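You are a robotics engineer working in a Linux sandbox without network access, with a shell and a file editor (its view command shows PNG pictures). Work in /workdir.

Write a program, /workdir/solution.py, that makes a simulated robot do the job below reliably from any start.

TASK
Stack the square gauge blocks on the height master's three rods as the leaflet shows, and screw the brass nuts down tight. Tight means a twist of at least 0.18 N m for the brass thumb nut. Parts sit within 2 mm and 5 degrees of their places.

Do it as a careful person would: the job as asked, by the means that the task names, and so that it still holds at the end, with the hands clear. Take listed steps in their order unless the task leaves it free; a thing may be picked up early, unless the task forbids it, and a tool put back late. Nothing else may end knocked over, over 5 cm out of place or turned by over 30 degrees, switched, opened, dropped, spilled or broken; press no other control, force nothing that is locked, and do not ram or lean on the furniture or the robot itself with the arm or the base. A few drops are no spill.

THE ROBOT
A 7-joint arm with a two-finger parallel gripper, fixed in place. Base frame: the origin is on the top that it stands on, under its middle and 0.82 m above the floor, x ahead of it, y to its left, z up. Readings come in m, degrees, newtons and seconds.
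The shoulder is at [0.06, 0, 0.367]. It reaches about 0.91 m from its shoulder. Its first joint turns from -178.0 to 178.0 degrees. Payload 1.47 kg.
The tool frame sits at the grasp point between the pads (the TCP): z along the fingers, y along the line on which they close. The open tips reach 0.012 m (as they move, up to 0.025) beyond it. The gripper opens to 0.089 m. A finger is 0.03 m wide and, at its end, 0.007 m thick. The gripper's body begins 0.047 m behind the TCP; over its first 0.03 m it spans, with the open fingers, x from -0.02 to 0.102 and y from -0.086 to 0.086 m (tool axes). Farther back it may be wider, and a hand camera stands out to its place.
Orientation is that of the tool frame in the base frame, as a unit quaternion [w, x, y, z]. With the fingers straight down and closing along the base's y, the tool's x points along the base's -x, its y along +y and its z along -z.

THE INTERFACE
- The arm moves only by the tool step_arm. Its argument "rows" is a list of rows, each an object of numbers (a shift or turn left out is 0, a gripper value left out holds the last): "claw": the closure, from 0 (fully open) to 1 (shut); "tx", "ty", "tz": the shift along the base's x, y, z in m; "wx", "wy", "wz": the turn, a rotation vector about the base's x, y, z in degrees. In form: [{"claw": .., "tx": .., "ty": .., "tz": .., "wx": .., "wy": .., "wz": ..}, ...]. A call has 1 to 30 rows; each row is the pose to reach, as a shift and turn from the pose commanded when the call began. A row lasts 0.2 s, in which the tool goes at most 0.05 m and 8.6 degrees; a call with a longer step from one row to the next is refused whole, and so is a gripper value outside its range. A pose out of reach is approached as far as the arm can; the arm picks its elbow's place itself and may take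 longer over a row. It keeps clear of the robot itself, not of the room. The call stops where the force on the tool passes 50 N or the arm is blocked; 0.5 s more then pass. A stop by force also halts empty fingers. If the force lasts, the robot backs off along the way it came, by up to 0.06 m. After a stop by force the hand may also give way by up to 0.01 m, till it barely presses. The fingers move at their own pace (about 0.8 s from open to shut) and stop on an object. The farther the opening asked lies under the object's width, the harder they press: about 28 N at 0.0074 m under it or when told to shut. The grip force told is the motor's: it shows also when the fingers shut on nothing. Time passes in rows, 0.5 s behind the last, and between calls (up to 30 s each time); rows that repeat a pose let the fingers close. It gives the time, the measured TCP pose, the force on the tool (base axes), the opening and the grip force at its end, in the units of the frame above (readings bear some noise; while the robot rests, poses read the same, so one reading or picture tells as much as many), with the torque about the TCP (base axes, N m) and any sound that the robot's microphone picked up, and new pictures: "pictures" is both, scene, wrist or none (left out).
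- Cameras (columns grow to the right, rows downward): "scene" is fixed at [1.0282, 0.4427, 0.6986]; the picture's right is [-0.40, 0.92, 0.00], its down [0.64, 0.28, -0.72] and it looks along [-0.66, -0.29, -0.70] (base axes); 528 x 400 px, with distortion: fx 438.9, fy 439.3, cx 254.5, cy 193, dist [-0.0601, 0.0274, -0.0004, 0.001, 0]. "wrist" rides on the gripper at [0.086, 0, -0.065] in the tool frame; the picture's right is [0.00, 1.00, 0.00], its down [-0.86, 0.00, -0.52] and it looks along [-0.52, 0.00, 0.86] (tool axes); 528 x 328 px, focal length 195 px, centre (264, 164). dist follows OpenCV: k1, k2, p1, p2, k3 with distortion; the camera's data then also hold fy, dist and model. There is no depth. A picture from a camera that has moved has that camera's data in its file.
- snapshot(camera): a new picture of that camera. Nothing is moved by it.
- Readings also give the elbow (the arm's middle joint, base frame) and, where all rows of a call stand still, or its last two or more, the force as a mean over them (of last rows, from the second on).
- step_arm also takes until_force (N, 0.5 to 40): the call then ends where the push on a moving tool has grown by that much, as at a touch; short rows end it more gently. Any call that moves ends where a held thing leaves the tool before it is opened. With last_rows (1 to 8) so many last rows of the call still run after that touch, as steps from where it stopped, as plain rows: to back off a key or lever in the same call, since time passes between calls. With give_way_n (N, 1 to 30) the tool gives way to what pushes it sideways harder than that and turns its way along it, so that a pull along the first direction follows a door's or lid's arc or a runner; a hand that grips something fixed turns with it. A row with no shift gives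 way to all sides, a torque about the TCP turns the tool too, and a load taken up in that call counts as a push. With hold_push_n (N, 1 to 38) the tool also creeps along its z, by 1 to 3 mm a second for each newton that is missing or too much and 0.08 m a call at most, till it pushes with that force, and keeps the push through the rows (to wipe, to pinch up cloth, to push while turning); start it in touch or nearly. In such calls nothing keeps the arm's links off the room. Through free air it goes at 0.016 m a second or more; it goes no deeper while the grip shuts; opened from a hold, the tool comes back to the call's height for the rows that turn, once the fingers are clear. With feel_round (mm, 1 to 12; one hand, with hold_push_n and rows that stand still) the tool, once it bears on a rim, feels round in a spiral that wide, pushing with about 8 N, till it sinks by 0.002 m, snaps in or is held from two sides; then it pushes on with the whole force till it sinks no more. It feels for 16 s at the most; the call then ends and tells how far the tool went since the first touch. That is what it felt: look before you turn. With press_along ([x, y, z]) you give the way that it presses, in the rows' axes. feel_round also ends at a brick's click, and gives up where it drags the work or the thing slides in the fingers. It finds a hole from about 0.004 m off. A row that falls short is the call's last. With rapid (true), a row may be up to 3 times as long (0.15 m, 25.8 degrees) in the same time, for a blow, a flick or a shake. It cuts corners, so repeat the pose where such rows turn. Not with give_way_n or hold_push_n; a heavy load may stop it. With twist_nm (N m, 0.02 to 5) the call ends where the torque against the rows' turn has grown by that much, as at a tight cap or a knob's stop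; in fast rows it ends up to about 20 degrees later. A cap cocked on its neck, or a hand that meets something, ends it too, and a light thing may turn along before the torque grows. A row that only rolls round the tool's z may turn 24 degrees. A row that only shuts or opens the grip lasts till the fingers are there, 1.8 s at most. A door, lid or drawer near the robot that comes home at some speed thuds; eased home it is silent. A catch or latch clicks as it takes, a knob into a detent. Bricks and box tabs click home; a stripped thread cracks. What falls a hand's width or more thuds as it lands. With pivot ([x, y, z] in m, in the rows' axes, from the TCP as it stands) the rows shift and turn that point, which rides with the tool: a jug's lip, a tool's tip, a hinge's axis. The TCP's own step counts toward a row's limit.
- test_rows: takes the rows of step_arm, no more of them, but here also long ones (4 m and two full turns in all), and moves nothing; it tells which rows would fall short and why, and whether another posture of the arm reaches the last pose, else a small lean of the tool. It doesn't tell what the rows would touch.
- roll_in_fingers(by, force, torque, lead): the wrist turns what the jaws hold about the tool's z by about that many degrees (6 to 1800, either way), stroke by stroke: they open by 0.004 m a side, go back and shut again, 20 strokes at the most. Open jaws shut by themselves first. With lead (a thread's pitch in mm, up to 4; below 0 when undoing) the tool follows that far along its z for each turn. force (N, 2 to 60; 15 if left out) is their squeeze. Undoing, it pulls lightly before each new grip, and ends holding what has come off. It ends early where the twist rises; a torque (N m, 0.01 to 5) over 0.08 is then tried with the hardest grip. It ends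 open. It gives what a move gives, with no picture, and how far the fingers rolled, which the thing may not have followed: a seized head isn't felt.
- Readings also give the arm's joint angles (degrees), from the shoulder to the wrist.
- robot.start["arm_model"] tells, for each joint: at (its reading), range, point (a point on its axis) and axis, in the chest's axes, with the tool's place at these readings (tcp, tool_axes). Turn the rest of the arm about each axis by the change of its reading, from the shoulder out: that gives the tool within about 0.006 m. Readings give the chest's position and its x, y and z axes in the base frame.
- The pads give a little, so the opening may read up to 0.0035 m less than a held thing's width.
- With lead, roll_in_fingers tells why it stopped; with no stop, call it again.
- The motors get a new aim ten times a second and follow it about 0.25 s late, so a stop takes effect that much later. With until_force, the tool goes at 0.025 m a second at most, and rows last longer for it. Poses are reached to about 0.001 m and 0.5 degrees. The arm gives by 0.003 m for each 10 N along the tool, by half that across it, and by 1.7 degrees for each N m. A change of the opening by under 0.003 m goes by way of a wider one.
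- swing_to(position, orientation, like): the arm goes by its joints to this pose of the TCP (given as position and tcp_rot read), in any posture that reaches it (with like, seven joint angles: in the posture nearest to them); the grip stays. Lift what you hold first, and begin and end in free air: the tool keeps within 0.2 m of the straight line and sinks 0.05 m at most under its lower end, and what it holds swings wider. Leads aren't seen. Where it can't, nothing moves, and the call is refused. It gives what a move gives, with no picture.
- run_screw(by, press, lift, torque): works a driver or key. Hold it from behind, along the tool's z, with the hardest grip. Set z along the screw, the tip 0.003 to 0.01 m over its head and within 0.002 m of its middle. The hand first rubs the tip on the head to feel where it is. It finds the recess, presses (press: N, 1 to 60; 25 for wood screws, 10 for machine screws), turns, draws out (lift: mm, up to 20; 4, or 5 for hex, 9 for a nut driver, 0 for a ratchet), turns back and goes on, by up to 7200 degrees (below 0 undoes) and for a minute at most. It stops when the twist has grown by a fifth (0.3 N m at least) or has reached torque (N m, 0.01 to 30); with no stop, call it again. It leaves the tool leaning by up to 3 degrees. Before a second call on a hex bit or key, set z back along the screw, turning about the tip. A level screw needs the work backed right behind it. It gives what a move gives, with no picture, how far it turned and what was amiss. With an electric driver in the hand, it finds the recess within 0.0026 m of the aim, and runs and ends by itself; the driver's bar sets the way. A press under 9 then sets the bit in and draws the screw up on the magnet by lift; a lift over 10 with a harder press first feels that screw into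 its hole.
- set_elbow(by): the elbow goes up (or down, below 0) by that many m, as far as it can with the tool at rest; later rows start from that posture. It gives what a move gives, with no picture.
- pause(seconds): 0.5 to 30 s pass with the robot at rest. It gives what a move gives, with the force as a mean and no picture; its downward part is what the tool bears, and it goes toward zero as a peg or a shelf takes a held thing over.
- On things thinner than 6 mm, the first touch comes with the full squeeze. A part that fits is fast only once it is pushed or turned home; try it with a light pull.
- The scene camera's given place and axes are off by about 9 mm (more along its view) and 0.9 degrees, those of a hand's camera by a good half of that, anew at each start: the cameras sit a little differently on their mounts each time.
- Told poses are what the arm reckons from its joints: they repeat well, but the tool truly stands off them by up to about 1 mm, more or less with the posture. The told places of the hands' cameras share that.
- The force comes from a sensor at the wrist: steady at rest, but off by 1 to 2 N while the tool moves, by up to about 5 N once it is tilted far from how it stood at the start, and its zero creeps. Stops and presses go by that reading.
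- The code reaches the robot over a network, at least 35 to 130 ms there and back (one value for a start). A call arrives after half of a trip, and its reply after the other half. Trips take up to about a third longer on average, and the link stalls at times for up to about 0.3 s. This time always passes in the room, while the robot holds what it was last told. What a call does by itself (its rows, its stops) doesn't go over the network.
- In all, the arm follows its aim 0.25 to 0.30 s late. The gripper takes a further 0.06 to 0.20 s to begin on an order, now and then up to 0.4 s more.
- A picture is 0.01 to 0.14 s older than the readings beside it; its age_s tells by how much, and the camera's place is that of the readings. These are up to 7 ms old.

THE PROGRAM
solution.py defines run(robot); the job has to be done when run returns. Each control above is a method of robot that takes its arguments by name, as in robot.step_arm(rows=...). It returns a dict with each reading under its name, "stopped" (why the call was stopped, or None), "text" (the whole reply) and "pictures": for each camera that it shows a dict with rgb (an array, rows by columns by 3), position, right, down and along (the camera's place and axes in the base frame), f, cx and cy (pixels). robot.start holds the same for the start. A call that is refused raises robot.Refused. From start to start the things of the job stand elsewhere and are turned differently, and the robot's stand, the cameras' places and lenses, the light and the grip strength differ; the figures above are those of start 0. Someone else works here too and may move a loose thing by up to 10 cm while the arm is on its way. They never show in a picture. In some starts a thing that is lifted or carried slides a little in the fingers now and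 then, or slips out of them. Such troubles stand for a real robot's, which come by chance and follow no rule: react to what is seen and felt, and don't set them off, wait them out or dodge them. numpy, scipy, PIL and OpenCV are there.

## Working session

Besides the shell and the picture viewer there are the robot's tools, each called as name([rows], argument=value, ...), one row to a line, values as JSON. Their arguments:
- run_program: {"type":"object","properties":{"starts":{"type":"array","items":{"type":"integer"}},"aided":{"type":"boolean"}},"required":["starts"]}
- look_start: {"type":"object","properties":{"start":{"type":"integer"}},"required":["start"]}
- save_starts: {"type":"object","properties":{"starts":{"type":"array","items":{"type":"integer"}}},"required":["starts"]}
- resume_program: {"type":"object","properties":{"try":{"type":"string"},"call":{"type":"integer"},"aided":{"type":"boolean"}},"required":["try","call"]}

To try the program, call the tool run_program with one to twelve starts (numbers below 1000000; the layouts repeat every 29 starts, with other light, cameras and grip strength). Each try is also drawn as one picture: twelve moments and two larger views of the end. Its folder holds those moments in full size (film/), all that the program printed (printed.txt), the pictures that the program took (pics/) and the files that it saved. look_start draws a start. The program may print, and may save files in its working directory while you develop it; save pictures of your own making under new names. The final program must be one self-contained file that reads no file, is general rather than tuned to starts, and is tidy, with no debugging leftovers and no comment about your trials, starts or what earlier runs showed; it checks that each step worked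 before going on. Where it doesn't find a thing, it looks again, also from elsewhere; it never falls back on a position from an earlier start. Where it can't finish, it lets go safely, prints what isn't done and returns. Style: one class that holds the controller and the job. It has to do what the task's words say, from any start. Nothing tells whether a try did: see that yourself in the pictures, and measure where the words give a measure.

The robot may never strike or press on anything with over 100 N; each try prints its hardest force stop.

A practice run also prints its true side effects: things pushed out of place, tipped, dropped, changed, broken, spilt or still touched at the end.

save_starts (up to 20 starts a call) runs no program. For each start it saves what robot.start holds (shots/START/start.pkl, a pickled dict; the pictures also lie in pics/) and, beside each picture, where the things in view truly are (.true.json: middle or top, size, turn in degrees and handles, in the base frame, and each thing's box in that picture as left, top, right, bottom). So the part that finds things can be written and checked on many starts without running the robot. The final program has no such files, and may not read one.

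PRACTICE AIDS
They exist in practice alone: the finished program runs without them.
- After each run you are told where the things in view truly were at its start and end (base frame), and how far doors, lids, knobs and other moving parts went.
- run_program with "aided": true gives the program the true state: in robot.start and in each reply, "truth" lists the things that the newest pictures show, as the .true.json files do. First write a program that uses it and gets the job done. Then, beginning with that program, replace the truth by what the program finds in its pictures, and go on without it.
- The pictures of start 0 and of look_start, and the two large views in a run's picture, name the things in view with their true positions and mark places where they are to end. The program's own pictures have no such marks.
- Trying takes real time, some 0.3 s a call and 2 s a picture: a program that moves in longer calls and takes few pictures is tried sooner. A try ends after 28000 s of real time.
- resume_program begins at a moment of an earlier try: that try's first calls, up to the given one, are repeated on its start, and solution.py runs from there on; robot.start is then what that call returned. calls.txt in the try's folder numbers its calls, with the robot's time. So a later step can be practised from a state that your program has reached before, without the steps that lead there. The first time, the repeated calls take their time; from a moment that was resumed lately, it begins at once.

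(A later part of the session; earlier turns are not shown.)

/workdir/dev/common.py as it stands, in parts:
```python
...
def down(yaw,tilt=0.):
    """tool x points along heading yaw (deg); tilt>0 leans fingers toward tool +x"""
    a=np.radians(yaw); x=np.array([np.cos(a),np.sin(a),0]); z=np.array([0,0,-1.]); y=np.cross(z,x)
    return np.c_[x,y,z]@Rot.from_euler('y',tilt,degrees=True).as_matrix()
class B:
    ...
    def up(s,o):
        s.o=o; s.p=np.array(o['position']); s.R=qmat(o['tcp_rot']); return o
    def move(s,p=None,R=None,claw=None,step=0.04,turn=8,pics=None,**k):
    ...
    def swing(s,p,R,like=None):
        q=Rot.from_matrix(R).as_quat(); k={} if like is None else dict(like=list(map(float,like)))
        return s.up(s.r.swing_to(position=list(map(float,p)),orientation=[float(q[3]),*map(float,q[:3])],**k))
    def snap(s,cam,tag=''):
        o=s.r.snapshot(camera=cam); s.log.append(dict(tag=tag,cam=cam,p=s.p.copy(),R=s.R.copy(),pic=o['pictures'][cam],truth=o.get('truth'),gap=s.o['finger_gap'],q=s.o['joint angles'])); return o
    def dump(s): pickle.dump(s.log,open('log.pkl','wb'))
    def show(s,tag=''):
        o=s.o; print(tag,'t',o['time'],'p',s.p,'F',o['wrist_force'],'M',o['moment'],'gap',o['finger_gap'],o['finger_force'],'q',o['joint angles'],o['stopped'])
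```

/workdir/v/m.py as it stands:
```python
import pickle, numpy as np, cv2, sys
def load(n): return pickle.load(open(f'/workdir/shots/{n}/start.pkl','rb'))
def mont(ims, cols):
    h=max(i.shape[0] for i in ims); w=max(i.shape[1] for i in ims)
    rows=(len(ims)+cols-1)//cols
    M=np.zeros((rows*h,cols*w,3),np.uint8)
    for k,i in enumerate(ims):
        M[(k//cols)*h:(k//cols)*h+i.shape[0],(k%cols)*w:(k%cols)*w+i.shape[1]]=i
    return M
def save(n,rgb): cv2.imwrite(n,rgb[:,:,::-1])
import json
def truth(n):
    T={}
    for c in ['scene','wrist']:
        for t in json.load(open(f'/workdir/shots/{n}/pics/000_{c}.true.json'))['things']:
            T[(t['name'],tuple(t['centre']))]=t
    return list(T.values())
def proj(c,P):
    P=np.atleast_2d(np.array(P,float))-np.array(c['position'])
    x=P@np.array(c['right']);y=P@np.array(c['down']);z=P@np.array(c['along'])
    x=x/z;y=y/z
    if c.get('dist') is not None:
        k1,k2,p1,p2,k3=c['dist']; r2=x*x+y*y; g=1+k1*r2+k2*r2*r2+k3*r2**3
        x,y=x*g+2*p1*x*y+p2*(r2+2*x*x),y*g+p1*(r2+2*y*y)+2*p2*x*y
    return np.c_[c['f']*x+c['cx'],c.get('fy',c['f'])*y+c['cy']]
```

```bash
cd /workdir/runs/004_start3; ls -R . | head -70; head -c 5000 printed.txt; cat calls.txt | head -20
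```

```text
.:
calls.txt
film
film.png
log.pkl
pics
printed.txt
solution.py

./film:
00_0s.png
01_6s.png
02_12s.png
03_14s.png
04_15s.png
05_16s.png
06_17s.png
07_19s.png
08_20s.png
09_23s.png
10_24s.png
11_24s.png

./pics:
000_scene.json
000_scene.png
000_wrist.json
000_wrist.png
004_wrist.json
004_wrist.png
006_wrist.json
006_wrist.png
008_wrist.json
008_wrist.png
010_wrist.json
010_wrist.png
012_wrist.json
012_wrist.png
014_wrist.json
014_wrist.png
018_scene.json
018_scene.png
020_scene.json
020_scene.png
022_scene.json
022_scene.png
024_scene.json
024_scene.png
025_wrist.json
025_wrist.png
027_scene.json
027_scene.png
028_wrist.json
028_wrist.png
030_scene.json
030_scene.png
031_wrist.json
031_wrist.png
033_scene.json
033_scene.png
034_wrist.json
034_wrist.png
036_scene.json
036_scene.png
037_wrist.json
037_wrist.png
039_scene.json
039_scene.png
040_wrist.json
040_wrist.png
/workdir/runs/004_start3 ['.link', 'solution.py', 'printed.txt', 'pics'] True ['Refused', 'start']
[{'name': 'master base', 'centre': [0.439, 0.261, 0.07], 'size': [0.21, 0.072, 0.14], 'yaw': 52.0, 'tilt': 0, 'foot_top_z': [0.0, 0.14]}, {'name': 'square steel block', 'centre': [0.335, 0.156, 0.01], 'size': [0.024, 0.024, 0.02], 'yaw': 155.0, 'tilt': 0, 'foot_top_z': [0.0, 0.02]}, {'name': 'square ceramic block', 'centre': [0.503, 0.449, 0.008], 'size': [0.024, 0.024, 0.015], 'yaw': 3.0, 'tilt': 0, 'foot_top_z': [0.0, 0.015]}, {'name': 'square carbide block', 'centre': [0.271, 0.177, 0.005], 'size': [0.024, 0.024, 0.01], 'yaw': -13.0, 'tilt': 0, 'foot_top_z': [0.0, 0.01]}, {'name': 'square steel block', 'centre': [0.341, 0.39, 0.015], 'size': [0.024, 0.024, 0.03], 'yaw': -101.0, 'tilt': 0, 'foot_top_z': [0.0, 0.03]}, {'name': 'square ceramic block', 'centre': [0.372, 0.083, 0.013], 'size': [0.024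, 0.024, 0.025], 'yaw': -37.0, 'tilt': 0, 'foot_top_z': [0.0, 0.025]}, {'name': 'square carbide block', 'centre': [0.616, 0.408, 0.008], 'size': [0.024, 0.024, 0.015], 'yaw': 52.0, 'tilt': 0, 'foot_top_z': [0.0, 0.015]}, {'name': 'square steel block', 'centre': [0.568, 0.372, 0.025], 'size': [0.024, 0.024, 0.05], 'yaw': -68.0, 'tilt': 0, 'foot_top_z': [0.0, 0.05]}, {'name': 'square ceramic block', 'centre': [0.376, 0.434, 0.018], 'size': [0.024, 0.024, 0.035], 'yaw': 28.0, 'tilt': 0, 'foot_top_z': [0.0, 0.035]}, {'name': 'square carbide block', 'centre': [0.587, 0.49, 0.01], 'size': [0.024, 0.024, 0.02], 'yaw': 34.0, 'tilt': 0, 'foot_top_z': [0.0, 0.02]}, {'name': 'brass thumb nut', 'centre': [0.225, 0.042, 0.007], 'size': [0.026, 0.026, 0.014], 'yaw': -163.0, 'tilt': 0, 'foot_top_z': [0.0, 0.014]}, {'name': 'brass thumb nut', 'centre': [0.656, 0.481, 0.007], 'size': [0.026, 0.026, 0.014], 'yaw': -22.0, 'tilt': 0, 'foot_top_z': [0.0, 0.014]}, {'name': 'brass thumb nut', 'centre': [0.582, 0.269, 0.007], 'size': [0.026, 0.026, 0.014], 'yaw': -62.0, 'tilt': 0, 'foot_top_z': [0.0, 0.014]}, {'name': 'leaflet', 'centre': [0.178, 0.431, 0.133], 'size': [0.42, 0.193, 0.265], 'yaw': 45.0, 'tilt': 0, 'foot_top_z': [0.0, 0.265]}]
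time: 5.0
position: [0.3298, 0.3173, 0.3069]
tcp_rot: [-0.068, 0.735, -0.654, -0.164]
wrist_force: [0.2, 0.0, 0.0]
moment: [0.0, 0.02, 0.01]
finger_gap: 0.0888
finger_force: 0.1
joint angles: [-22.7, 118.0, 130.2, 129.5, -82.3, 118.0, -175.6]
elbow: [0.3291, -0.0689, 0.2601]
out of reach, approached as far as the arm can: row 14 (row 14: joint 2, 7 at its end (1 is at the shoulder); short by 0.006 m and 8.0 degrees)
joints allow a turn about the tool's z of: [360.0, 0.0]
chest position: [-0.0001, 0.0001, 0.3671]
chest axes: [[1.0, 0.0, 0.0], [0.0, 1.0, 0.0], [0.0, 0.0, 1.0]]
5.270246982574463
 t 5.8 p [0.3247 0.3169 0.3058] F [0.2, -0.2, 0.1] M [0.02, 0.03, 0.01] gap 0.0888 0.0 q [-22.9, 118.1, 129.9, 130.2, -82.0, 117.9, -175.3] None
1.3894033432006836
 t 6.7 p [0.3218 0.3188 0.3046] F [-0.1, 0.1, 0.2] M [-0.02, -0.02, 0.0] gap 0.0888 0.1 q [-22.7, 118.1, 129.7, 130.4, -82.0, 117.7, -175.4] None
0.6843366622924805
 t 7.6 p [0.3205 0.3214 0.3049] F [0.1, 0.0, 0.1] M [0.0, 0.0, 0.0] gap 0.0888 0.0 q [-22.3, 117.9, 129.5, 130.3, -82.1, 117.4, -175.1] None
0.7224743366241455
 t 8.6 p [0.3204 0.3225 0.3038] F [0.4, 0.3, 0.1] M [-0.04, 0.05, 0.03] gap 0.0888 0.0 q [-22.3, 118.0, 129.3, 130.3, -82.3, 117.3, -175.2] None
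0.8374137878417969
 t 9.5 p [0.3192 0.3223 0.3029] F [0.1, 0.0, 0.4] M [-0.01, 0.0, 0.01] gap 0.0888 0.1 q [-22.1, 117.6, 129.2, 130.0, -82.1, 117.6, -175.4] None
0.9826831817626953
 t 10.4 p [0.3161 0.322  0.3017] F [-0.1, 0.1, -0.2] M [0.0, -0.01, 0.0] gap 0.0888 0.1 q [-22.3, 117.8, 129.0, 130.6, -82.0, 117.5, -175.0] None
0.832348108291626
taken dict_keys(['stopped', 'text', 'taken', 'truth', 'pictures'])
 t 12.8 p [0.3686 0.3187 0.3748] F [-0.2, 0.3, -0.5] M [-0.02, -0.01, 0.0] gap 0.0888 0.0 q [1.8, 116.0, 154.3, 113.6, -89.6, 140.7, -175.6] None
 t 13.7 p [0.369  0.3183 0.3753] F [0.0, 0.1, 0.1] M [-0.02, 0.0, 0.0] gap 0.0888 0.0 q [1.8, 115.6, 154.2, 113.4, -89.6, 140.9, -175.4] None
 t 14.7 p [0.369  0.3183 0.3753] F [0.2, 0.1, -0.1] M [-0.01, 0.03, 0.01] gap 0.0888 0.2 q [1.8, 115.6, 154.2, 113.4, -89.6, 140.9, -175.4] None
0.2 t 16.0 p [0.369  0.3183 0.3752] F [0.1, 0.2, 0.2] M [-0.02, 0.01, 0.01] gap 0.0708 0.0 q [1.8, 115.6, 154.2, 113.4, -89.6, 140.9, -175.4] None
0.4 t 17.4 p [0.369  0.3183 0.3752] F [0.2, 0.1, 0.1] M [-0.01, 0.02, 0.01] gap 0.0528 0.0 q [1.7, 115.6, 154.2, 113.4, -89.6, 140.9, -175.4] None
0.5 t 18.6 p [0.369  0.3183 0.3751] F [0.1, 0.3, 0.4] M [-0.06, 0.0, 0.01] gap 0.0439 0.0 q [1.7, 115.6, 154.2, 113.4, -89.6, 140.9, -175.4] None
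0.6 t 20.0 p [0.369  0.3183 0.3751] F [0.5, 0.3, 0.3] M [-0.05, 0.06, 0.02] gap 0.036 0.1 q [1.7, 115.6, 154.2, 113.4, -89.6, 140.9, -175.4] None
0.7 t 21.2 p [0.369  0.3183 0.375 ] F [0.4, 0.3, 0.4] M [-0.05, 0.05, 0.02] gap 0.0269 0.1 q [1.7, 115.6, 154.2, 113.4, -89.6, 140.9, -175.4] None
0.8 t 22.7 p [0.369  0.3183 0.375 ] F [01 5.0 s step_arm
2 5.8 s step_arm
3 5.9 s snapshot
4 6.7 s step_arm
5 6.8 s snapshot
6 7.6 s step_arm
7 7.7 s snapshot
8 8.6 s step_arm
9 8.7 s snapshot
10 9.5 s step_arm
11 9.6 s snapshot
12 10.4 s step_arm
13 10.5 s snapshot
14 11.7 s step_arm
15 12.8 s step_arm
16 12.9 s snapshot
17 13.7 s step_arm
18 13.8 s snapshot
19 14.7 s step_arm
20 14.7 s snapshot
```

View /workdir/runs/004_start3/film.png

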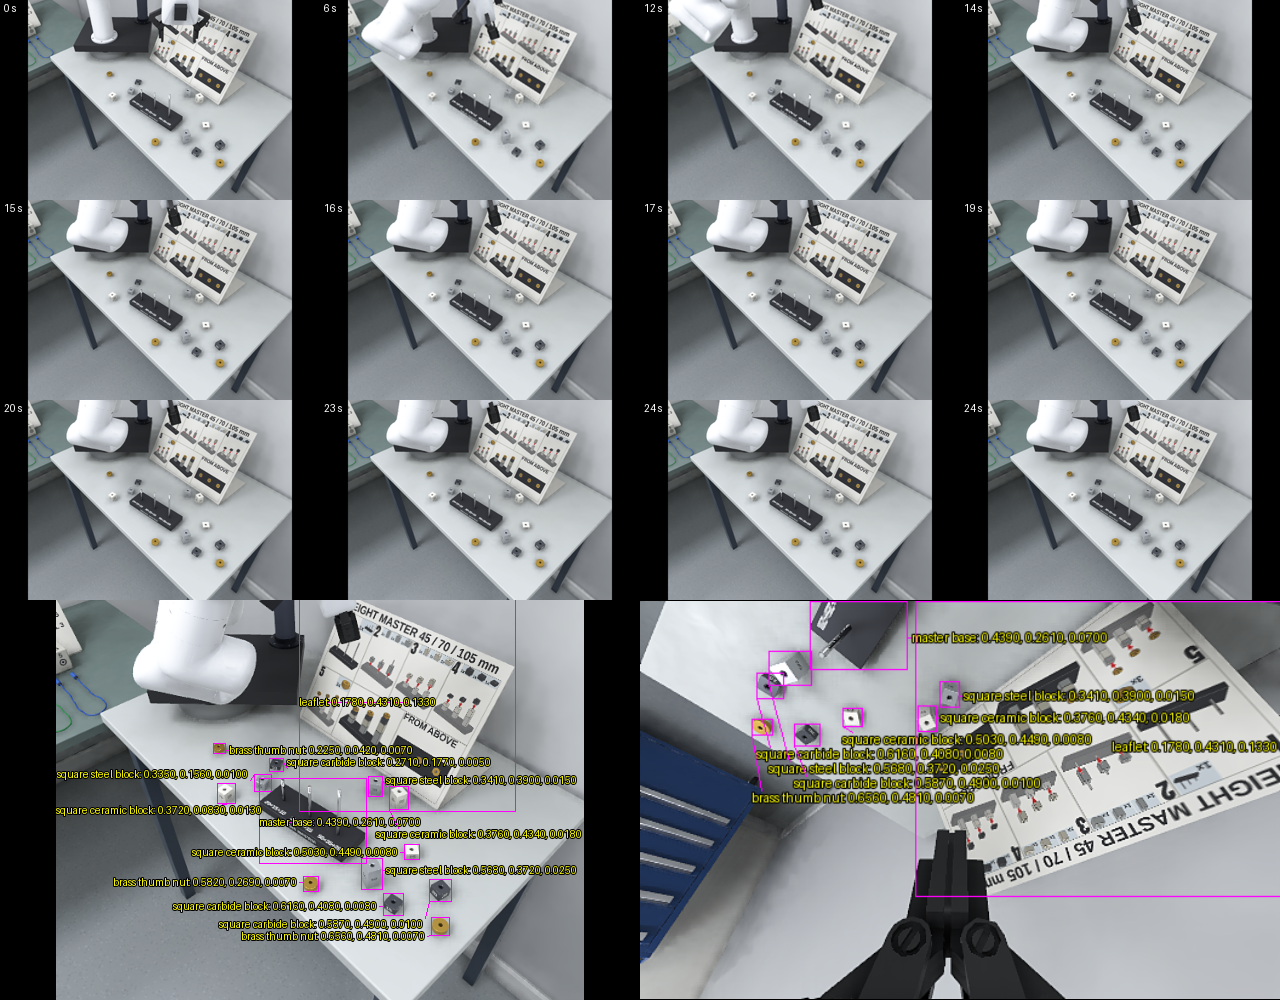

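```bash
cd /workdir/dev; cat >> common.py <<'E'
class Kin:
    def __init__(s,start):
        m=start['arm_model']; s.at=np.array(m['at']); s.lo,s.hi=np.array(m['range']).T
        c=np.array(start['chest position'])
        s.pt=np.array(m['point'])+c; s.ax=np.array(m['axis']); s.ax/=np.linalg.norm(s.ax,axis=1)[:,None]
        s.p0=np.array(m['tcp'])+c; s.R0=Rot.from_matrix(np.array(m['tool_axes']).T).as_matrix()
        s.K=[np.array([[0,-a[2],a[1]],[a[2],0,-a[0]],[-a[1],a[0],0]]) for a in s.ax]
    def fk(s,q):
        R=np.eye(3); t=np.zeros(3); pts=[]; axs=[]
        for i,a in enumerate(np.radians(np.asarray(q)-s.at)):
            pts.append(R@s.pt[i]+t); axs.append(R@s.ax[i])
            K=s.K[i]; Q=np.eye(3)+np.sin(a)*K+(1-np.cos(a))*K@K
            t=t+R@(s.pt[i]-Q@s.pt[i]); R=R@Q
        return R@s.p0+t,R@s.R0,np.array(pts),np.array(axs)
    def ik(s,p,R,q=None):
        if q is None:
            az=np.degrees(np.arctan2(p[1],p[0]-.06)); yaw=np.degrees(np.arctan2(R[1,0],R[0,0]))
            q=np.array([az,20,0,90,0,70,(az-yaw+180)%360-180.])
        q=np.array(q,float); fr=[0,1,3,4,5,6]
        for _ in range(60):
            P,Q,pts,axs=s.fk(q)
            e=np.r_[p-P,0.3*Rot.from_matrix(R@Q.T).as_rotvec()]
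            if np.linalg.norm(e)<1e-4: break
            J=np.c_[np.cross(axs,P-pts),0.3*axs].T[:,fr]
            d=np.degrees(J.T@np.linalg.solve(J@J.T+1e-4*np.eye(6),e)); q[fr]+=d*min(1,20/np.abs(d).max())
        else: return None
        q[6]=(q[6]+180)%360-180
        return q
E
cat > t1.py <<'E'
exec(open('common.py').read())
s=pickle.load(open('../shots/3/start.pkl','rb')); k=Kin(s)
print(k.fk(s['joint angles'])[:2],s['position'])
print(k.fk(np.zeros(7)))
for r in [.1,.15,.2,.25,.3,.4,.5,.6,.65,.7,.72,.75,.8,.85]:
  for z in [0.025,0.1,0.2,0.3]:
    print(r,z,[ (t,None if (q:=k.ik(np.array([.06+r,0,z]),down(0,t))) is None else np.round(q[[1,3,5]]).astype(int).tolist()) for t in [-30,0,15,30,45]])
E
python3 t1.py
```

```text
(array([0.4156, 0.3347, 0.3227]), array([[-1.    , -0.0005, -0.0015],
       [-0.0005,  1.    , -0.0001],
       [ 0.0015, -0.0001, -1.    ]])) [0.416, 0.3351, 0.3229]
(array([-0.041 ,  0.0001,  1.2494]), array([[-1.,  0.,  0.],
       [-0., -1.,  0.],
       [ 0.,  0.,  1.]]), array([[ 0.0599,  0.0001,  0.3671],
       [ 0.0599,  0.0001,  0.3671],
       [ 0.06  ,  0.0001,  0.6602],
       [ 0.1124,  0.0001,  0.6601],
       [ 0.035 ,  0.0001,  1.0026],
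       [ 0.035 ,  0.0001,  1.0026],
       [-0.041 ,  0.0001,  1.0996]]), array([[ 0.    ,  0.    ,  1.    ],
       [-0.0001,  1.    ,  0.    ],
       [ 0.    , -0.    ,  1.    ],
       [-0.0002,  1.    , -0.    ],
       [ 0.0001,  0.0001,  1.    ],
       [-0.0001,  1.    , -0.0001],
       [ 0.    ,  0.    ,  1.    ]]))
0.1 0.025 [(-30, [19, 172, 19]), (0, [40, 188, -49]), (15, [83, 182, -100]), (30, [108, 170, -129]), (45, [122, 157, -144])]
0.1 0.1 [(-30, [-10, 176, 44]), (0, None), (15, [-4, 208, -39]), (30, [-42, 224, -32]), (45, [-60, 237, -41])]
0.1 0.2 [(-30, [-40, 172, 78]), (0, [-117, 192, 106]), (15, [-190, 197, 158]), (30, [-215, 190, 174]), (45, [-221, 181, 176])]
0.1 0.3 [(-30, [-50, 160, 100]), (0, [-93, 172, 102]), (15, [-120, 177, 109]), (30, [-150, 180, 120]), (45, [-178, 180, 133])]
0.15 0.025 [(-30, [20, 163, 26]), (0, [26, 184, -29]), (15, [59, 183, -77]), (30, [90, 174, -114]), (45, [108, 162, -134])]
0.15 0.1 [(-30, [-2, 167, 45]), (0, [-34, 193, 21]), (15, None), (30, [-52, 218, -16]), (45, [-68, 231, -28])]
0.15 0.2 [(-30, [-26, 164, 72]), (0, [-78, 186, 72]), (15, None), (30, None), (45, [-12, 216, -69])]
0.15 0.3 [(-30, [-37, 153, 94]), (0, [-76, 169, 87]), (15, [-103, 177, 90]), (30, [-138, 185, 103]), (45, [-183, 189, 129])]
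0.2 0.025 [(-30, [23, 154, 33]), (0, [21, 177, -18]), (15, [42, 180, -57]), (30, [72, 175, -97]), (45, [94, 164, -122])]
0.2 0.1 [(-30, [5, 157, 48]), (0, [-15, 183, 13]), (15, [-10, 193, -18]), (30, [44, 190, -84]), (45, [83, 178, -126])]
0.2 0.2 [(-30, [-14, 154, 70]), (0, [-51, 178, 53]), (15, [-85, 192, 58]), (30, None), (45, [10, 205, -80])]
0.2 0.3 [(-30, [-25, 145, 90]), (0, [-60, 165, 75]), (15, [-82, 175, 72]), (30, [-115, 186, 79]), (45, [-187, 198, 124])]
0.25 0.025 [(-30, [27, 144, 39]), (0, [21, 169, -9]), (15, [34, 175, -43]), (30, [58, 173, -81]), (45, [81, 164, -109])]
0.25 0.1 [(-30, [12, 147, 51]), (0, [-6, 173, 13]), (15, [-3, 183, -16]), (30, [26, 186, -62]), (45, [63, 178, -106])]
0.25 0.2 [(-30, [-5, 145, 70]), (0, [-34, 170, 44]), (15, [-50, 183, 32]), (30, [-76, 197, 28]), (45, None)]
0.25 0.3 [(-30, [-15, 136, 89]), (0, [-45, 158, 67]), (15, [-63, 170, 58]), (30, [-86, 183, 53]), (45, [-143, 199, 79])]
0.3 0.025 [(-30, [32, 134, 44]), (0, [23, 160, -2]), (15, [30, 167, -33]), (30, [49, 168, -67]), (45, [70, 162, -97])]
0.3 0.1 [(-30, [18, 137, 55]), (0, [2, 163, 15]), (15, [3, 174, -12]), (30, [20, 179, -49]), (45, [49, 175, -89])]
0.3 0.2 [(-30, [4, 134, 72]), (0, [-21, 161, 40]), (15, [-31, 174, 22]), (30, [-34, 186, -1]), (45, [-10, 191, -46])]
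0.3 0.3 [(-30, [-5, 127, 89]), (0, [-33, 151, 61]), (15, [-47, 164, 48]), (30, [-61, 177, 34]), (45, [-77, 190, 22])]
0.4 0.025 [(-30, [42, 111, 56]), (0, [29, 141, 10]), (15, [32, 151, -17]), (30, [42, 155, -47]), (45, [57, 153, -75])]
0.4 0.1 [(-30, [32, 114, 65]), (0, [15, 144, 22]), (15, [14, 155, -4]), (30, [21, 162, -33]), (45, [37, 163, -65])]
0.4 0.2 [(-30, [20, 112, 78]), (0, [-1, 142, 40]), (15, [-8, 155, 18]), (30, [-8, 166, -8]), (45, [3, 172, -41])]
0.4 0.3 [(-30, [13, 104, 93]), (0, [-11, 134, 58]), (15, [-22, 148, 39]), (30, [-29, 161, 18]), (45, [-29, 172, -8])]
0.5 0.025 [(-30, [57, 82, 71]), (0, [39, 119, 22]), (15, [38, 131, -4]), (30, [43, 138, -31]), (45, [54, 138, -57])]
0.5 0.1 [(-30, [48, 85, 78]), (0, [28, 122, 31]), (15, [25, 135, 6]), (30, [28, 144, -21]), (45, [37, 147, -49])]
0.5 0.2 [(-30, [39, 82, 89]), (0, [15, 120, 45]), (15, [9, 135, 21]), (30, [8, 146, -4]), (45, [14, 153, -33])]
0.5 0.3 [(-30, [34, 73, 103]), (0, [7, 113, 60]), (15, [-2, 129, 38]), (30, [-7, 143, 15]), (45, [-7, 153, -12])]
0.6 0.025 [(-30, None), (0, [52, 93, 35]), (15, [48, 108, 9]), (30, [50, 117, -17]), (45, [57, 120, -42])]
0.6 0.1 [(-30, None), (0, [42, 95, 42]), (15, [37, 112, 17]), (30, [37, 122, -9]), (45, [43, 127, -35])]
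0.6 0.2 [(-30, None), (0, [33, 94, 54]), (15, [25, 112, 29]), (30, [22, 125, 3]), (45, [25, 133, -23])]
0.6 0.3 [(-30, None), (0, [27, 86, 68]), (15, [16, 106, 43]), (30, [10, 122, 18]), (45, [10, 133, -8])]
0.65 0.025 [(-30, None), (0, [61, 76, 44]), (15, [54, 94, 16]), (30, [54, 105, -10]), (45, [60, 109, -34])]
0.65 0.1 [(-30, None), (0, [52, 78, 50]), (15, [44, 98, 23]), (30, [43, 110, -3]), (45, [47, 116, -29])]
0.65 0.2 [(-30, None), (0, [43, 77, 61]), (15, [33, 98, 34]), (30, [29, 113, 8]), (45, [31, 122, -18])]
0.65 0.3 [(-30, None), (0, [38, 67, 74]), (15, [25, 92, 47]), (30, [19, 110, 22]), (45, [18, 121, -4])]
0.7 0.025 [(-30, None), (0, [74, 50, 56]), (15, [62, 78, 25]), (30, [60, 91, -2]), (45, [65, 96, -26])]
0.7 0.1 [(-30, None), (0, [65, 55, 61]), (15, [52, 82, 30]), (30, [49, 97, 4]), (45, [52, 104, -22])]
0.7 0.2 [(-30, None), (0, [57, 51, 72]), (15, [42, 82, 41]), (30, [37, 99, 14]), (45, [38, 109, -12])]
0.7 0.3 [(-30, None), (0, None), (15, [36, 75, 54]), (30, [28, 96, 26]), (45, [26, 109, 0])]
0.72 0.025 [(-30, None), (0, None), (15, [66, 70, 29]), (30, [63, 85, 2]), (45, [67, 91, -23])]
0.72 0.1 [(-30, None), (0, [74, 36, 69]), (15, [57, 74, 34]), (30, [52, 91, 7]), (45, [55, 99, -19])]
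0.72 0.2 [(-30, None), (0, None), (15, [47, 74, 44]), (30, [40, 93, 16]), (45, [41, 104, -10])]
0.72 0.3 [(-30, None), (0, None), (15, [41, 67, 57]), (30, [32, 90, 28]), (45, [29, 104, 2])]
0.75 0.025 [(-30, None), (0, None), (15, [74, 54, 37]), (30, [68, 74, 7]), (45, [71, 81, -17])]
0.75 0.1 [(-30, None), (0, None), (15, [64, 60, 41]), (30, [58, 81, 12]), (45, [59, 90, -14])]
0.75 0.2 [(-30, None), (0, None), (15, [55, 60, 50]), (30, [46, 83, 21]), (45, [45, 95, -6])]
0.75 0.3 [(-30, None), (0, None), (15, [51, 50, 64]), (30, [38, 80, 32]), (45, [34, 95, 5])]
0.8 0.025 [(-30, None), (0, None), (15, None), (30, [81, 48, 20]), (45, [80, 61, -6])]
0.8 0.1 [(-30, None), (0, None), (15, None), (30, [69, 59, 22]), (45, [67, 72, -5])]
0.8 0.2 [(-30, None), (0, None), (15, None), (30, [58, 62, 30]), (45, [54, 79, 2])]
0.8 0.3 [(-30, None), (0, None), (15, None), (30, [51, 57, 42]), (45, [44, 79, 12])]
0.85 0.025 [(-30, None), (0, None), (15, None), (30, None), (45, None)]
0.85 0.1 [(-30, None), (0, None), (15, None), (30, None), (45, [82, 43, 10])]
0.85 0.2 [(-30, None), (0, None), (15, None), (30, None), (45, [67, 55, 13])]
0.85 0.3 [(-30, None), (0, None), (15, None), (30, None), (45, [58, 55, 23])]
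```

```bash
cd /workdir/dev; cat >> common.py <<'E'
def go(b,k,p,R,claw=None):
    """joint-space path as rows"""
    p=np.array(p,float); q0=np.array(b.o['joint angles']); q1=k.ik(p,R); assert q1 is not None
    if abs(q0[2])>15:
        t=time.time(); o=b.swing(p,R,q1); print('swing',time.time()-t,o['text']); return o
    P0=k.fk(q0); N=200; path=[k.fk(q0+(q1-q0)*i/N)[:2] for i in range(N+1)]
    way=[]; last=(b.p,b.R)
    for i in range(1,N+1):
        if i==N: way.append((p,R)); break
        a,Q=path[i+1]
        if np.linalg.norm(a-last[0])>0.046 or np.degrees(Rot.from_matrix(Q@last[1].T).magnitude())>8: last=path[i]; way.append(last)
    while way:
        rows=[]
        for a,Q in way[:20]:
            r=dict(zip(['tx','ty','tz','wx','wy','wz'],map(float,np.r_[a-b.p,Rot.from_matrix(Q@b.R.T).as_rotvec(degrees=True)])))
            if claw is not None: r['claw']=claw
            rows.append(r)
        way=way[20:]; o=b.up(b.r.step_arm(rows=rows))
        if o['stopped']: print('STOP',o['stopped']); break
    print('go err',(b.p-p)*1000,np.degrees(Rot.from_matrix(R@b.R.T).magnitude()),q1.round(),o['joint angles'])
    return o
E
cat > e1.py <<'E'
def run(robot):
    b=B(robot); k=Kin(robot.start)
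    T=robot.start['truth']
    L=[t for t in T if t['name']=='leaflet'][0]
    a=np.radians(L['yaw']); u=np.array([np.cos(a),np.sin(a),0]); v=np.array([-np.sin(a),np.cos(a),0]); c=np.array(L['centre'])
    yaw=L['yaw']-90
    p=c*[1,1,0]-v*0.17+[0,0,0.33]; R=down(yaw,-15)
    t=time.time(); o=b.swing(p,R,k.ik(p,R)); print(time.time()-t,o['text'])
    for du,dv,z in [(-0.11,-0.035,0.22),(0,-0.035,0.22),(0.11,-0.035,0.22),(0.11,-0.11,0.13),(0,-0.11,0.13),(-0.11,-0.11,0.13)]:
        o=go(b,k,c*[1,1,0]+u*du+v*dv+[0,0,z],R); b.show()
        o=b.snap('wrist')
    b.move(b.p+[0,0,0.15])
    P=np.array([0.66,0.3,0.2])
    for y in [-90,-45,0,45,90,135,170]:
        go(b,k,P,down(y)); b.show(); b.snap('scene'); b.snap('wrist')
    go(b,k,P,down(0))
    for cl in [0.0,0.2,0.4,0.5,0.6,0.73,1.0]:
        b.move(claw=cl); b.show(cl); b.snap('scene');b.snap('wrist')
    b.dump()
E
cat common.py e1.py > ../solution.py
```

```text
(no output)
```

run_program(starts=[3], aided=true)

```text
start 3: the program ran to its end; ended at 44 s after 57 calls; force stops 0; side effects: none; picture: runs/005_start3/film.png
truly, at the start (base frame, m): master base middle [0.439, 0.261, 0.07], turned 52.0 degrees; square steel block middle [0.335, 0.156, 0.01], turned 155.0 degrees; square ceramic block middle [0.503, 0.449, 0.008], turned 3.0 degrees; square carbide block middle [0.271, 0.177, 0.005], turned -13.0 degrees; square steel block middle [0.341, 0.39, 0.015], turned -101.0 degrees; square ceramic block middle [0.372, 0.083, 0.013], turned -37.0 degrees; square carbide block middle [0.616, 0.408, 0.008], turned 52.0 degrees; square steel block middle [0.568, 0.372, 0.025], turned -68.0 degrees; square ceramic block middle [0.376, 0.434, 0.018], turned 28.0 degrees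; square carbide block middle [0.587, 0.49, 0.01], turned 34.0 degrees; brass thumb nut middle [0.225, 0.042, 0.007], turned -163.0 degrees; brass thumb nut middle [0.656, 0.481, 0.007], turned -22.0 degrees; brass thumb nut middle [0.582, 0.269, 0.007], turned -62.0 degrees; leaflet middle [0.178, 0.431, 0.133], turned 45.0 degrees
truly, at the end (base frame, m): master base middle [0.439, 0.261, 0.07], turned 52.0 degrees; square steel block middle [0.335, 0.156, 0.01], turned 155.0 degrees; square ceramic block middle [0.503, 0.449, 0.008], turned 3.0 degrees; square carbide block middle [0.271, 0.177, 0.005], turned -13.0 degrees; square steel block middle [0.341, 0.39, 0.015], turned -101.0 degrees; square ceramic block middle [0.372, 0.083, 0.013], turned -37.0 degrees; square carbide block middle [0.616, 0.408, 0.008], turned 52.0 degrees; square steel block middle [0.568, 0.372, 0.025], turned -68.0 degrees; square ceramic block middle [0.376, 0.434, 0.018], turned 28.0 degrees; square carbide block middle [0.587, 0.49, 0.01], turned 34.0 degrees; brass thumb nut middle [0.225, 0.042, 0.007], turned -163.0 degrees; brass thumb nut middle [0.656, 0.481, 0.007], turned -22.0 degrees; brass thumb nut middle [0.582, 0.269, 0.007], turned -62.0 degrees
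9, 49.0, 15.8, 67.4, -12.9, 65.4, -12.3] None
swing 1.101761817932129 time: 26.6
position: [0.6597, 0.3002, 0.1999]
tcp_rot: [-0.001, 0.707, 0.708, -0.001]
wrist_force: [0.0, 0.0, -0.2]
moment: [0.0, -0.01, 0.0]
finger_gap: 0.0888
finger_force: 0.0
joint angles: [25.7, 47.9, 1.5, 67.6, -1.1, 64.6, -63.0]
elbow: [0.2869, 0.1111, 0.5241]
chest position: [-0.0001, 0.0001, 0.3671]
chest axes: [[1.0, 0.0, 0.0], [0.0, 1.0, 0.0], [0.0, 0.0, 1.0]]
 t 26.6 p [0.6597 0.3002 0.1999] F [0.0, 0.0, -0.2] M [0.0, -0.01, 0.0] gap 0.0888 0.0 q [25.7, 47.9, 1.5, 67.6, -1.1, 64.6, -63.0] None
go err [ 0.6 -0.1  0.4] 0.2117216346756102 [  27.   48.    0.   68.   -0.   64. -108.] [20.3, 48.3, 10.1, 67.5, -8.4, 64.8, -104.1]
 t 28.6 p [0.6606 0.2999 0.2004] F [-0.1, 0.4, -0.1] M [-0.07, -0.02, 0.0] gap 0.0888 0.1 q [20.3, 48.3, 10.1, 67.5, -8.4, 64.8, -104.1] None
go err [ 0.   0.1 -0.2] 0.3540593398534781 [  27.   48.    0.   68.   -0.   64. -143.] [16.1, 49.2, 16.9, 67.3, -13.8, 65.5, -137.0]
 t 30.5 p [0.66   0.3001 0.1998] F [0.4, 0.3, -0.1] M [-0.03, 0.07, 0.0] gap 0.0888 0.1 q [16.1, 49.2, 16.9, 67.3, -13.8, 65.5, -137.0] None
swing 2.2654244899749756 time: 34.7
position: [0.6603, 0.2997, 0.1999]
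tcp_rot: [-0.002, 1.0, 0.0, 0.0]
wrist_force: [0.2, 0.3, -0.1]
moment: [-0.05, 0.03, -0.01]
finger_gap: 0.0888
finger_force: 0.1
joint angles: [26.5, 47.8, -0.1, 67.8, 0.3, 64.4, 26.3]
elbow: [0.2859, 0.1129, 0.5249]
chest position: [-0.0001, 0.0001, 0.3671]
chest axes: [[1.0, 0.0, 0.0], [0.0, 1.0, 0.0], [0.0, 0.0, 1.0]]
0.0 t 35.5 p [0.6603 0.2997 0.1996] F [0.3, 0.2, -0.1] M [-0.03, 0.05, 0.0] gap 0.0888 0.0 q [26.5, 47.9, -0.1, 67.7, 0.3, 64.4, 26.3] None
0.2 t 36.9 p [0.6603 0.2997 0.1996] F [0.3, 0.1, -0.1] M [-0.03, 0.04, 0.0] gap 0.0708 0.1 q [26.5, 47.9, -0.1, 67.7, 0.3, 64.4, 26.3] None
0.4 t 38.1 p [0.6603 0.2997 0.1996] F [0.2, 0.0, -0.1] M [0.0, 0.03, 0.0] gap 0.0528 0.1 q [26.5, 47.9, -0.1, 67.7, 0.3, 64.4, 26.3] None
0.5 t 39.3 p [0.6603 0.2997 0.1996] F [0.3, 0.1, -0.3] M [-0.01, 0.03, 0.0] gap 0.0449 0.0 q [26.5, 47.9, -0.1, 67.7, 0.3, 64.4, 26.3] None
0.6 t 40.5 p [0.6603 0.2997 0.1997] F [0.3, 0.2, -0.3] M [-0.02, 0.05, 0.0] gap 0.036 0.0 q [26.5, 47.9, -0.1, 67.7, 0.3, 64.4, 26.3] None
0.73 t 41.9 p [0.6603 0.2997 0.1996] F [0.3, 0.1, -0.3] M [-0.02, 0.05, 0.0] gap 0.024 0.1 q [26.5, 47.9, -0.1, 67.7, 0.3, 64.4, 26.3] None
1.0 t 43.3 p [0.6603 0.2997 0.1996] F [-0.1, 0.3, -0.3] M [-0.05, -0.02, 0.0] gap 0.0 22.7 q [26.5, 47.9, -0.1, 67.7, 0.3, 64.4, 26.3] None
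```

```bash
cd /workdir/v; grep -E "^(go err|swing|[0-9.]+ time)" ../runs/005_start3/printed.txt; python3 -c "
from m import *
L=pickle.load(open('../runs/005_start3/log.pkl','rb'))
W=[l for l in L if l['cam']=='wrist']; S=[l for l in L if l['cam']=='scene']
save('a.png',mont([cv2.resize(l['pic']['rgb'][::-1,::-1],None,fx=1.7,fy=1.7,interpolation=cv2.INTER_CUBIC) for l in W[:6]],2))
save('b.png',mont([l['pic']['rgb'] for l in S[:9]],3))
save('c.png',mont([l['pic']['rgb'] for l in W[6:]],3))
"
```

```text
4.8339152336120605 time: 5.0
go err [-0.067  -0.6695  0.    ] 0.14478770368020003 [ 73. -21.   0. 159.  23.  36. 100.] [56.4, -21.5, 17.5, 158.5, 31.8, 39.2, 93.6]
swing 1.2401173114776611 time: 8.0
go err [-0.4305 -0.133  -0.3   ] 0.3713669152360966 [ 61.  17.   0. 116.  21.  45.  92.] [61.1, 16.7, -0.2, 115.9, 20.7, 45.2, 91.8]
go err [-0.3635 -0.6     0.    ] 0.2346485165715773 [ 54.  25.   0. 121.  26.  35.  77.] [53.3, 24.7, 0.3, 120.8, 26.6, 34.9, 76.6]
go err [ 0.3183 -0.0183  0.4   ] 0.5418810379467557 [ 57.  10.   0. 144.  34.  27.  72.] [54.0, 9.7, 3.5, 143.9, 32.0, 26.7, 73.2]
go err [ 0.3     0.5635 -0.2   ] 0.27618283617493306 [ 64.  -6.   0. 165.  41.  22.  71.] [56.8, -6.2, 7.8, 164.3, 42.3, 22.2, 70.3]
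go err [ 0.7 -0.2  0. ] 0.4725417827372429 [ 27.  48.   0.  68.  -0.  64. 117.] [31.3, 48.2, -7.8, 67.5, 6.9, 64.8, 113.0]
go err [-0.3  0.6  0.2] 0.26777771456124083 [27. 48.  0. 68. -0. 64. 72.] [26.8, 47.8, -0.1, 67.9, -0.1, 64.3, 71.7]
go err [ 0.3 -0.5 -0.1] 0.2806902870644475 [27. 48.  0. 68. -0. 64. 27.] [21.5, 47.9, 7.9, 68.0, -6.3, 64.3, 29.7]
go err [-0.3  0.2 -0.6] 0.11799059552930699 [ 27.  48.   0.  68.  -0.  64. -18.] [16.9, 49.0, 15.8, 67.4, -12.9, 65.4, -12.3]
swing 1.101761817932129 time: 26.6
go err [ 0.6 -0.1  0.4] 0.2117216346756102 [  27.   48.    0.   68.   -0.   64. -108.] [20.3, 48.3, 10.1, 67.5, -8.4, 64.8, -104.1]
go err [ 0.   0.1 -0.2] 0.3540593398534781 [  27.   48.    0.   68.   -0.   64. -143.] [16.1, 49.2, 16.9, 67.3, -13.8, 65.5, -137.0]
swing 2.2654244899749756 time: 34.7
```

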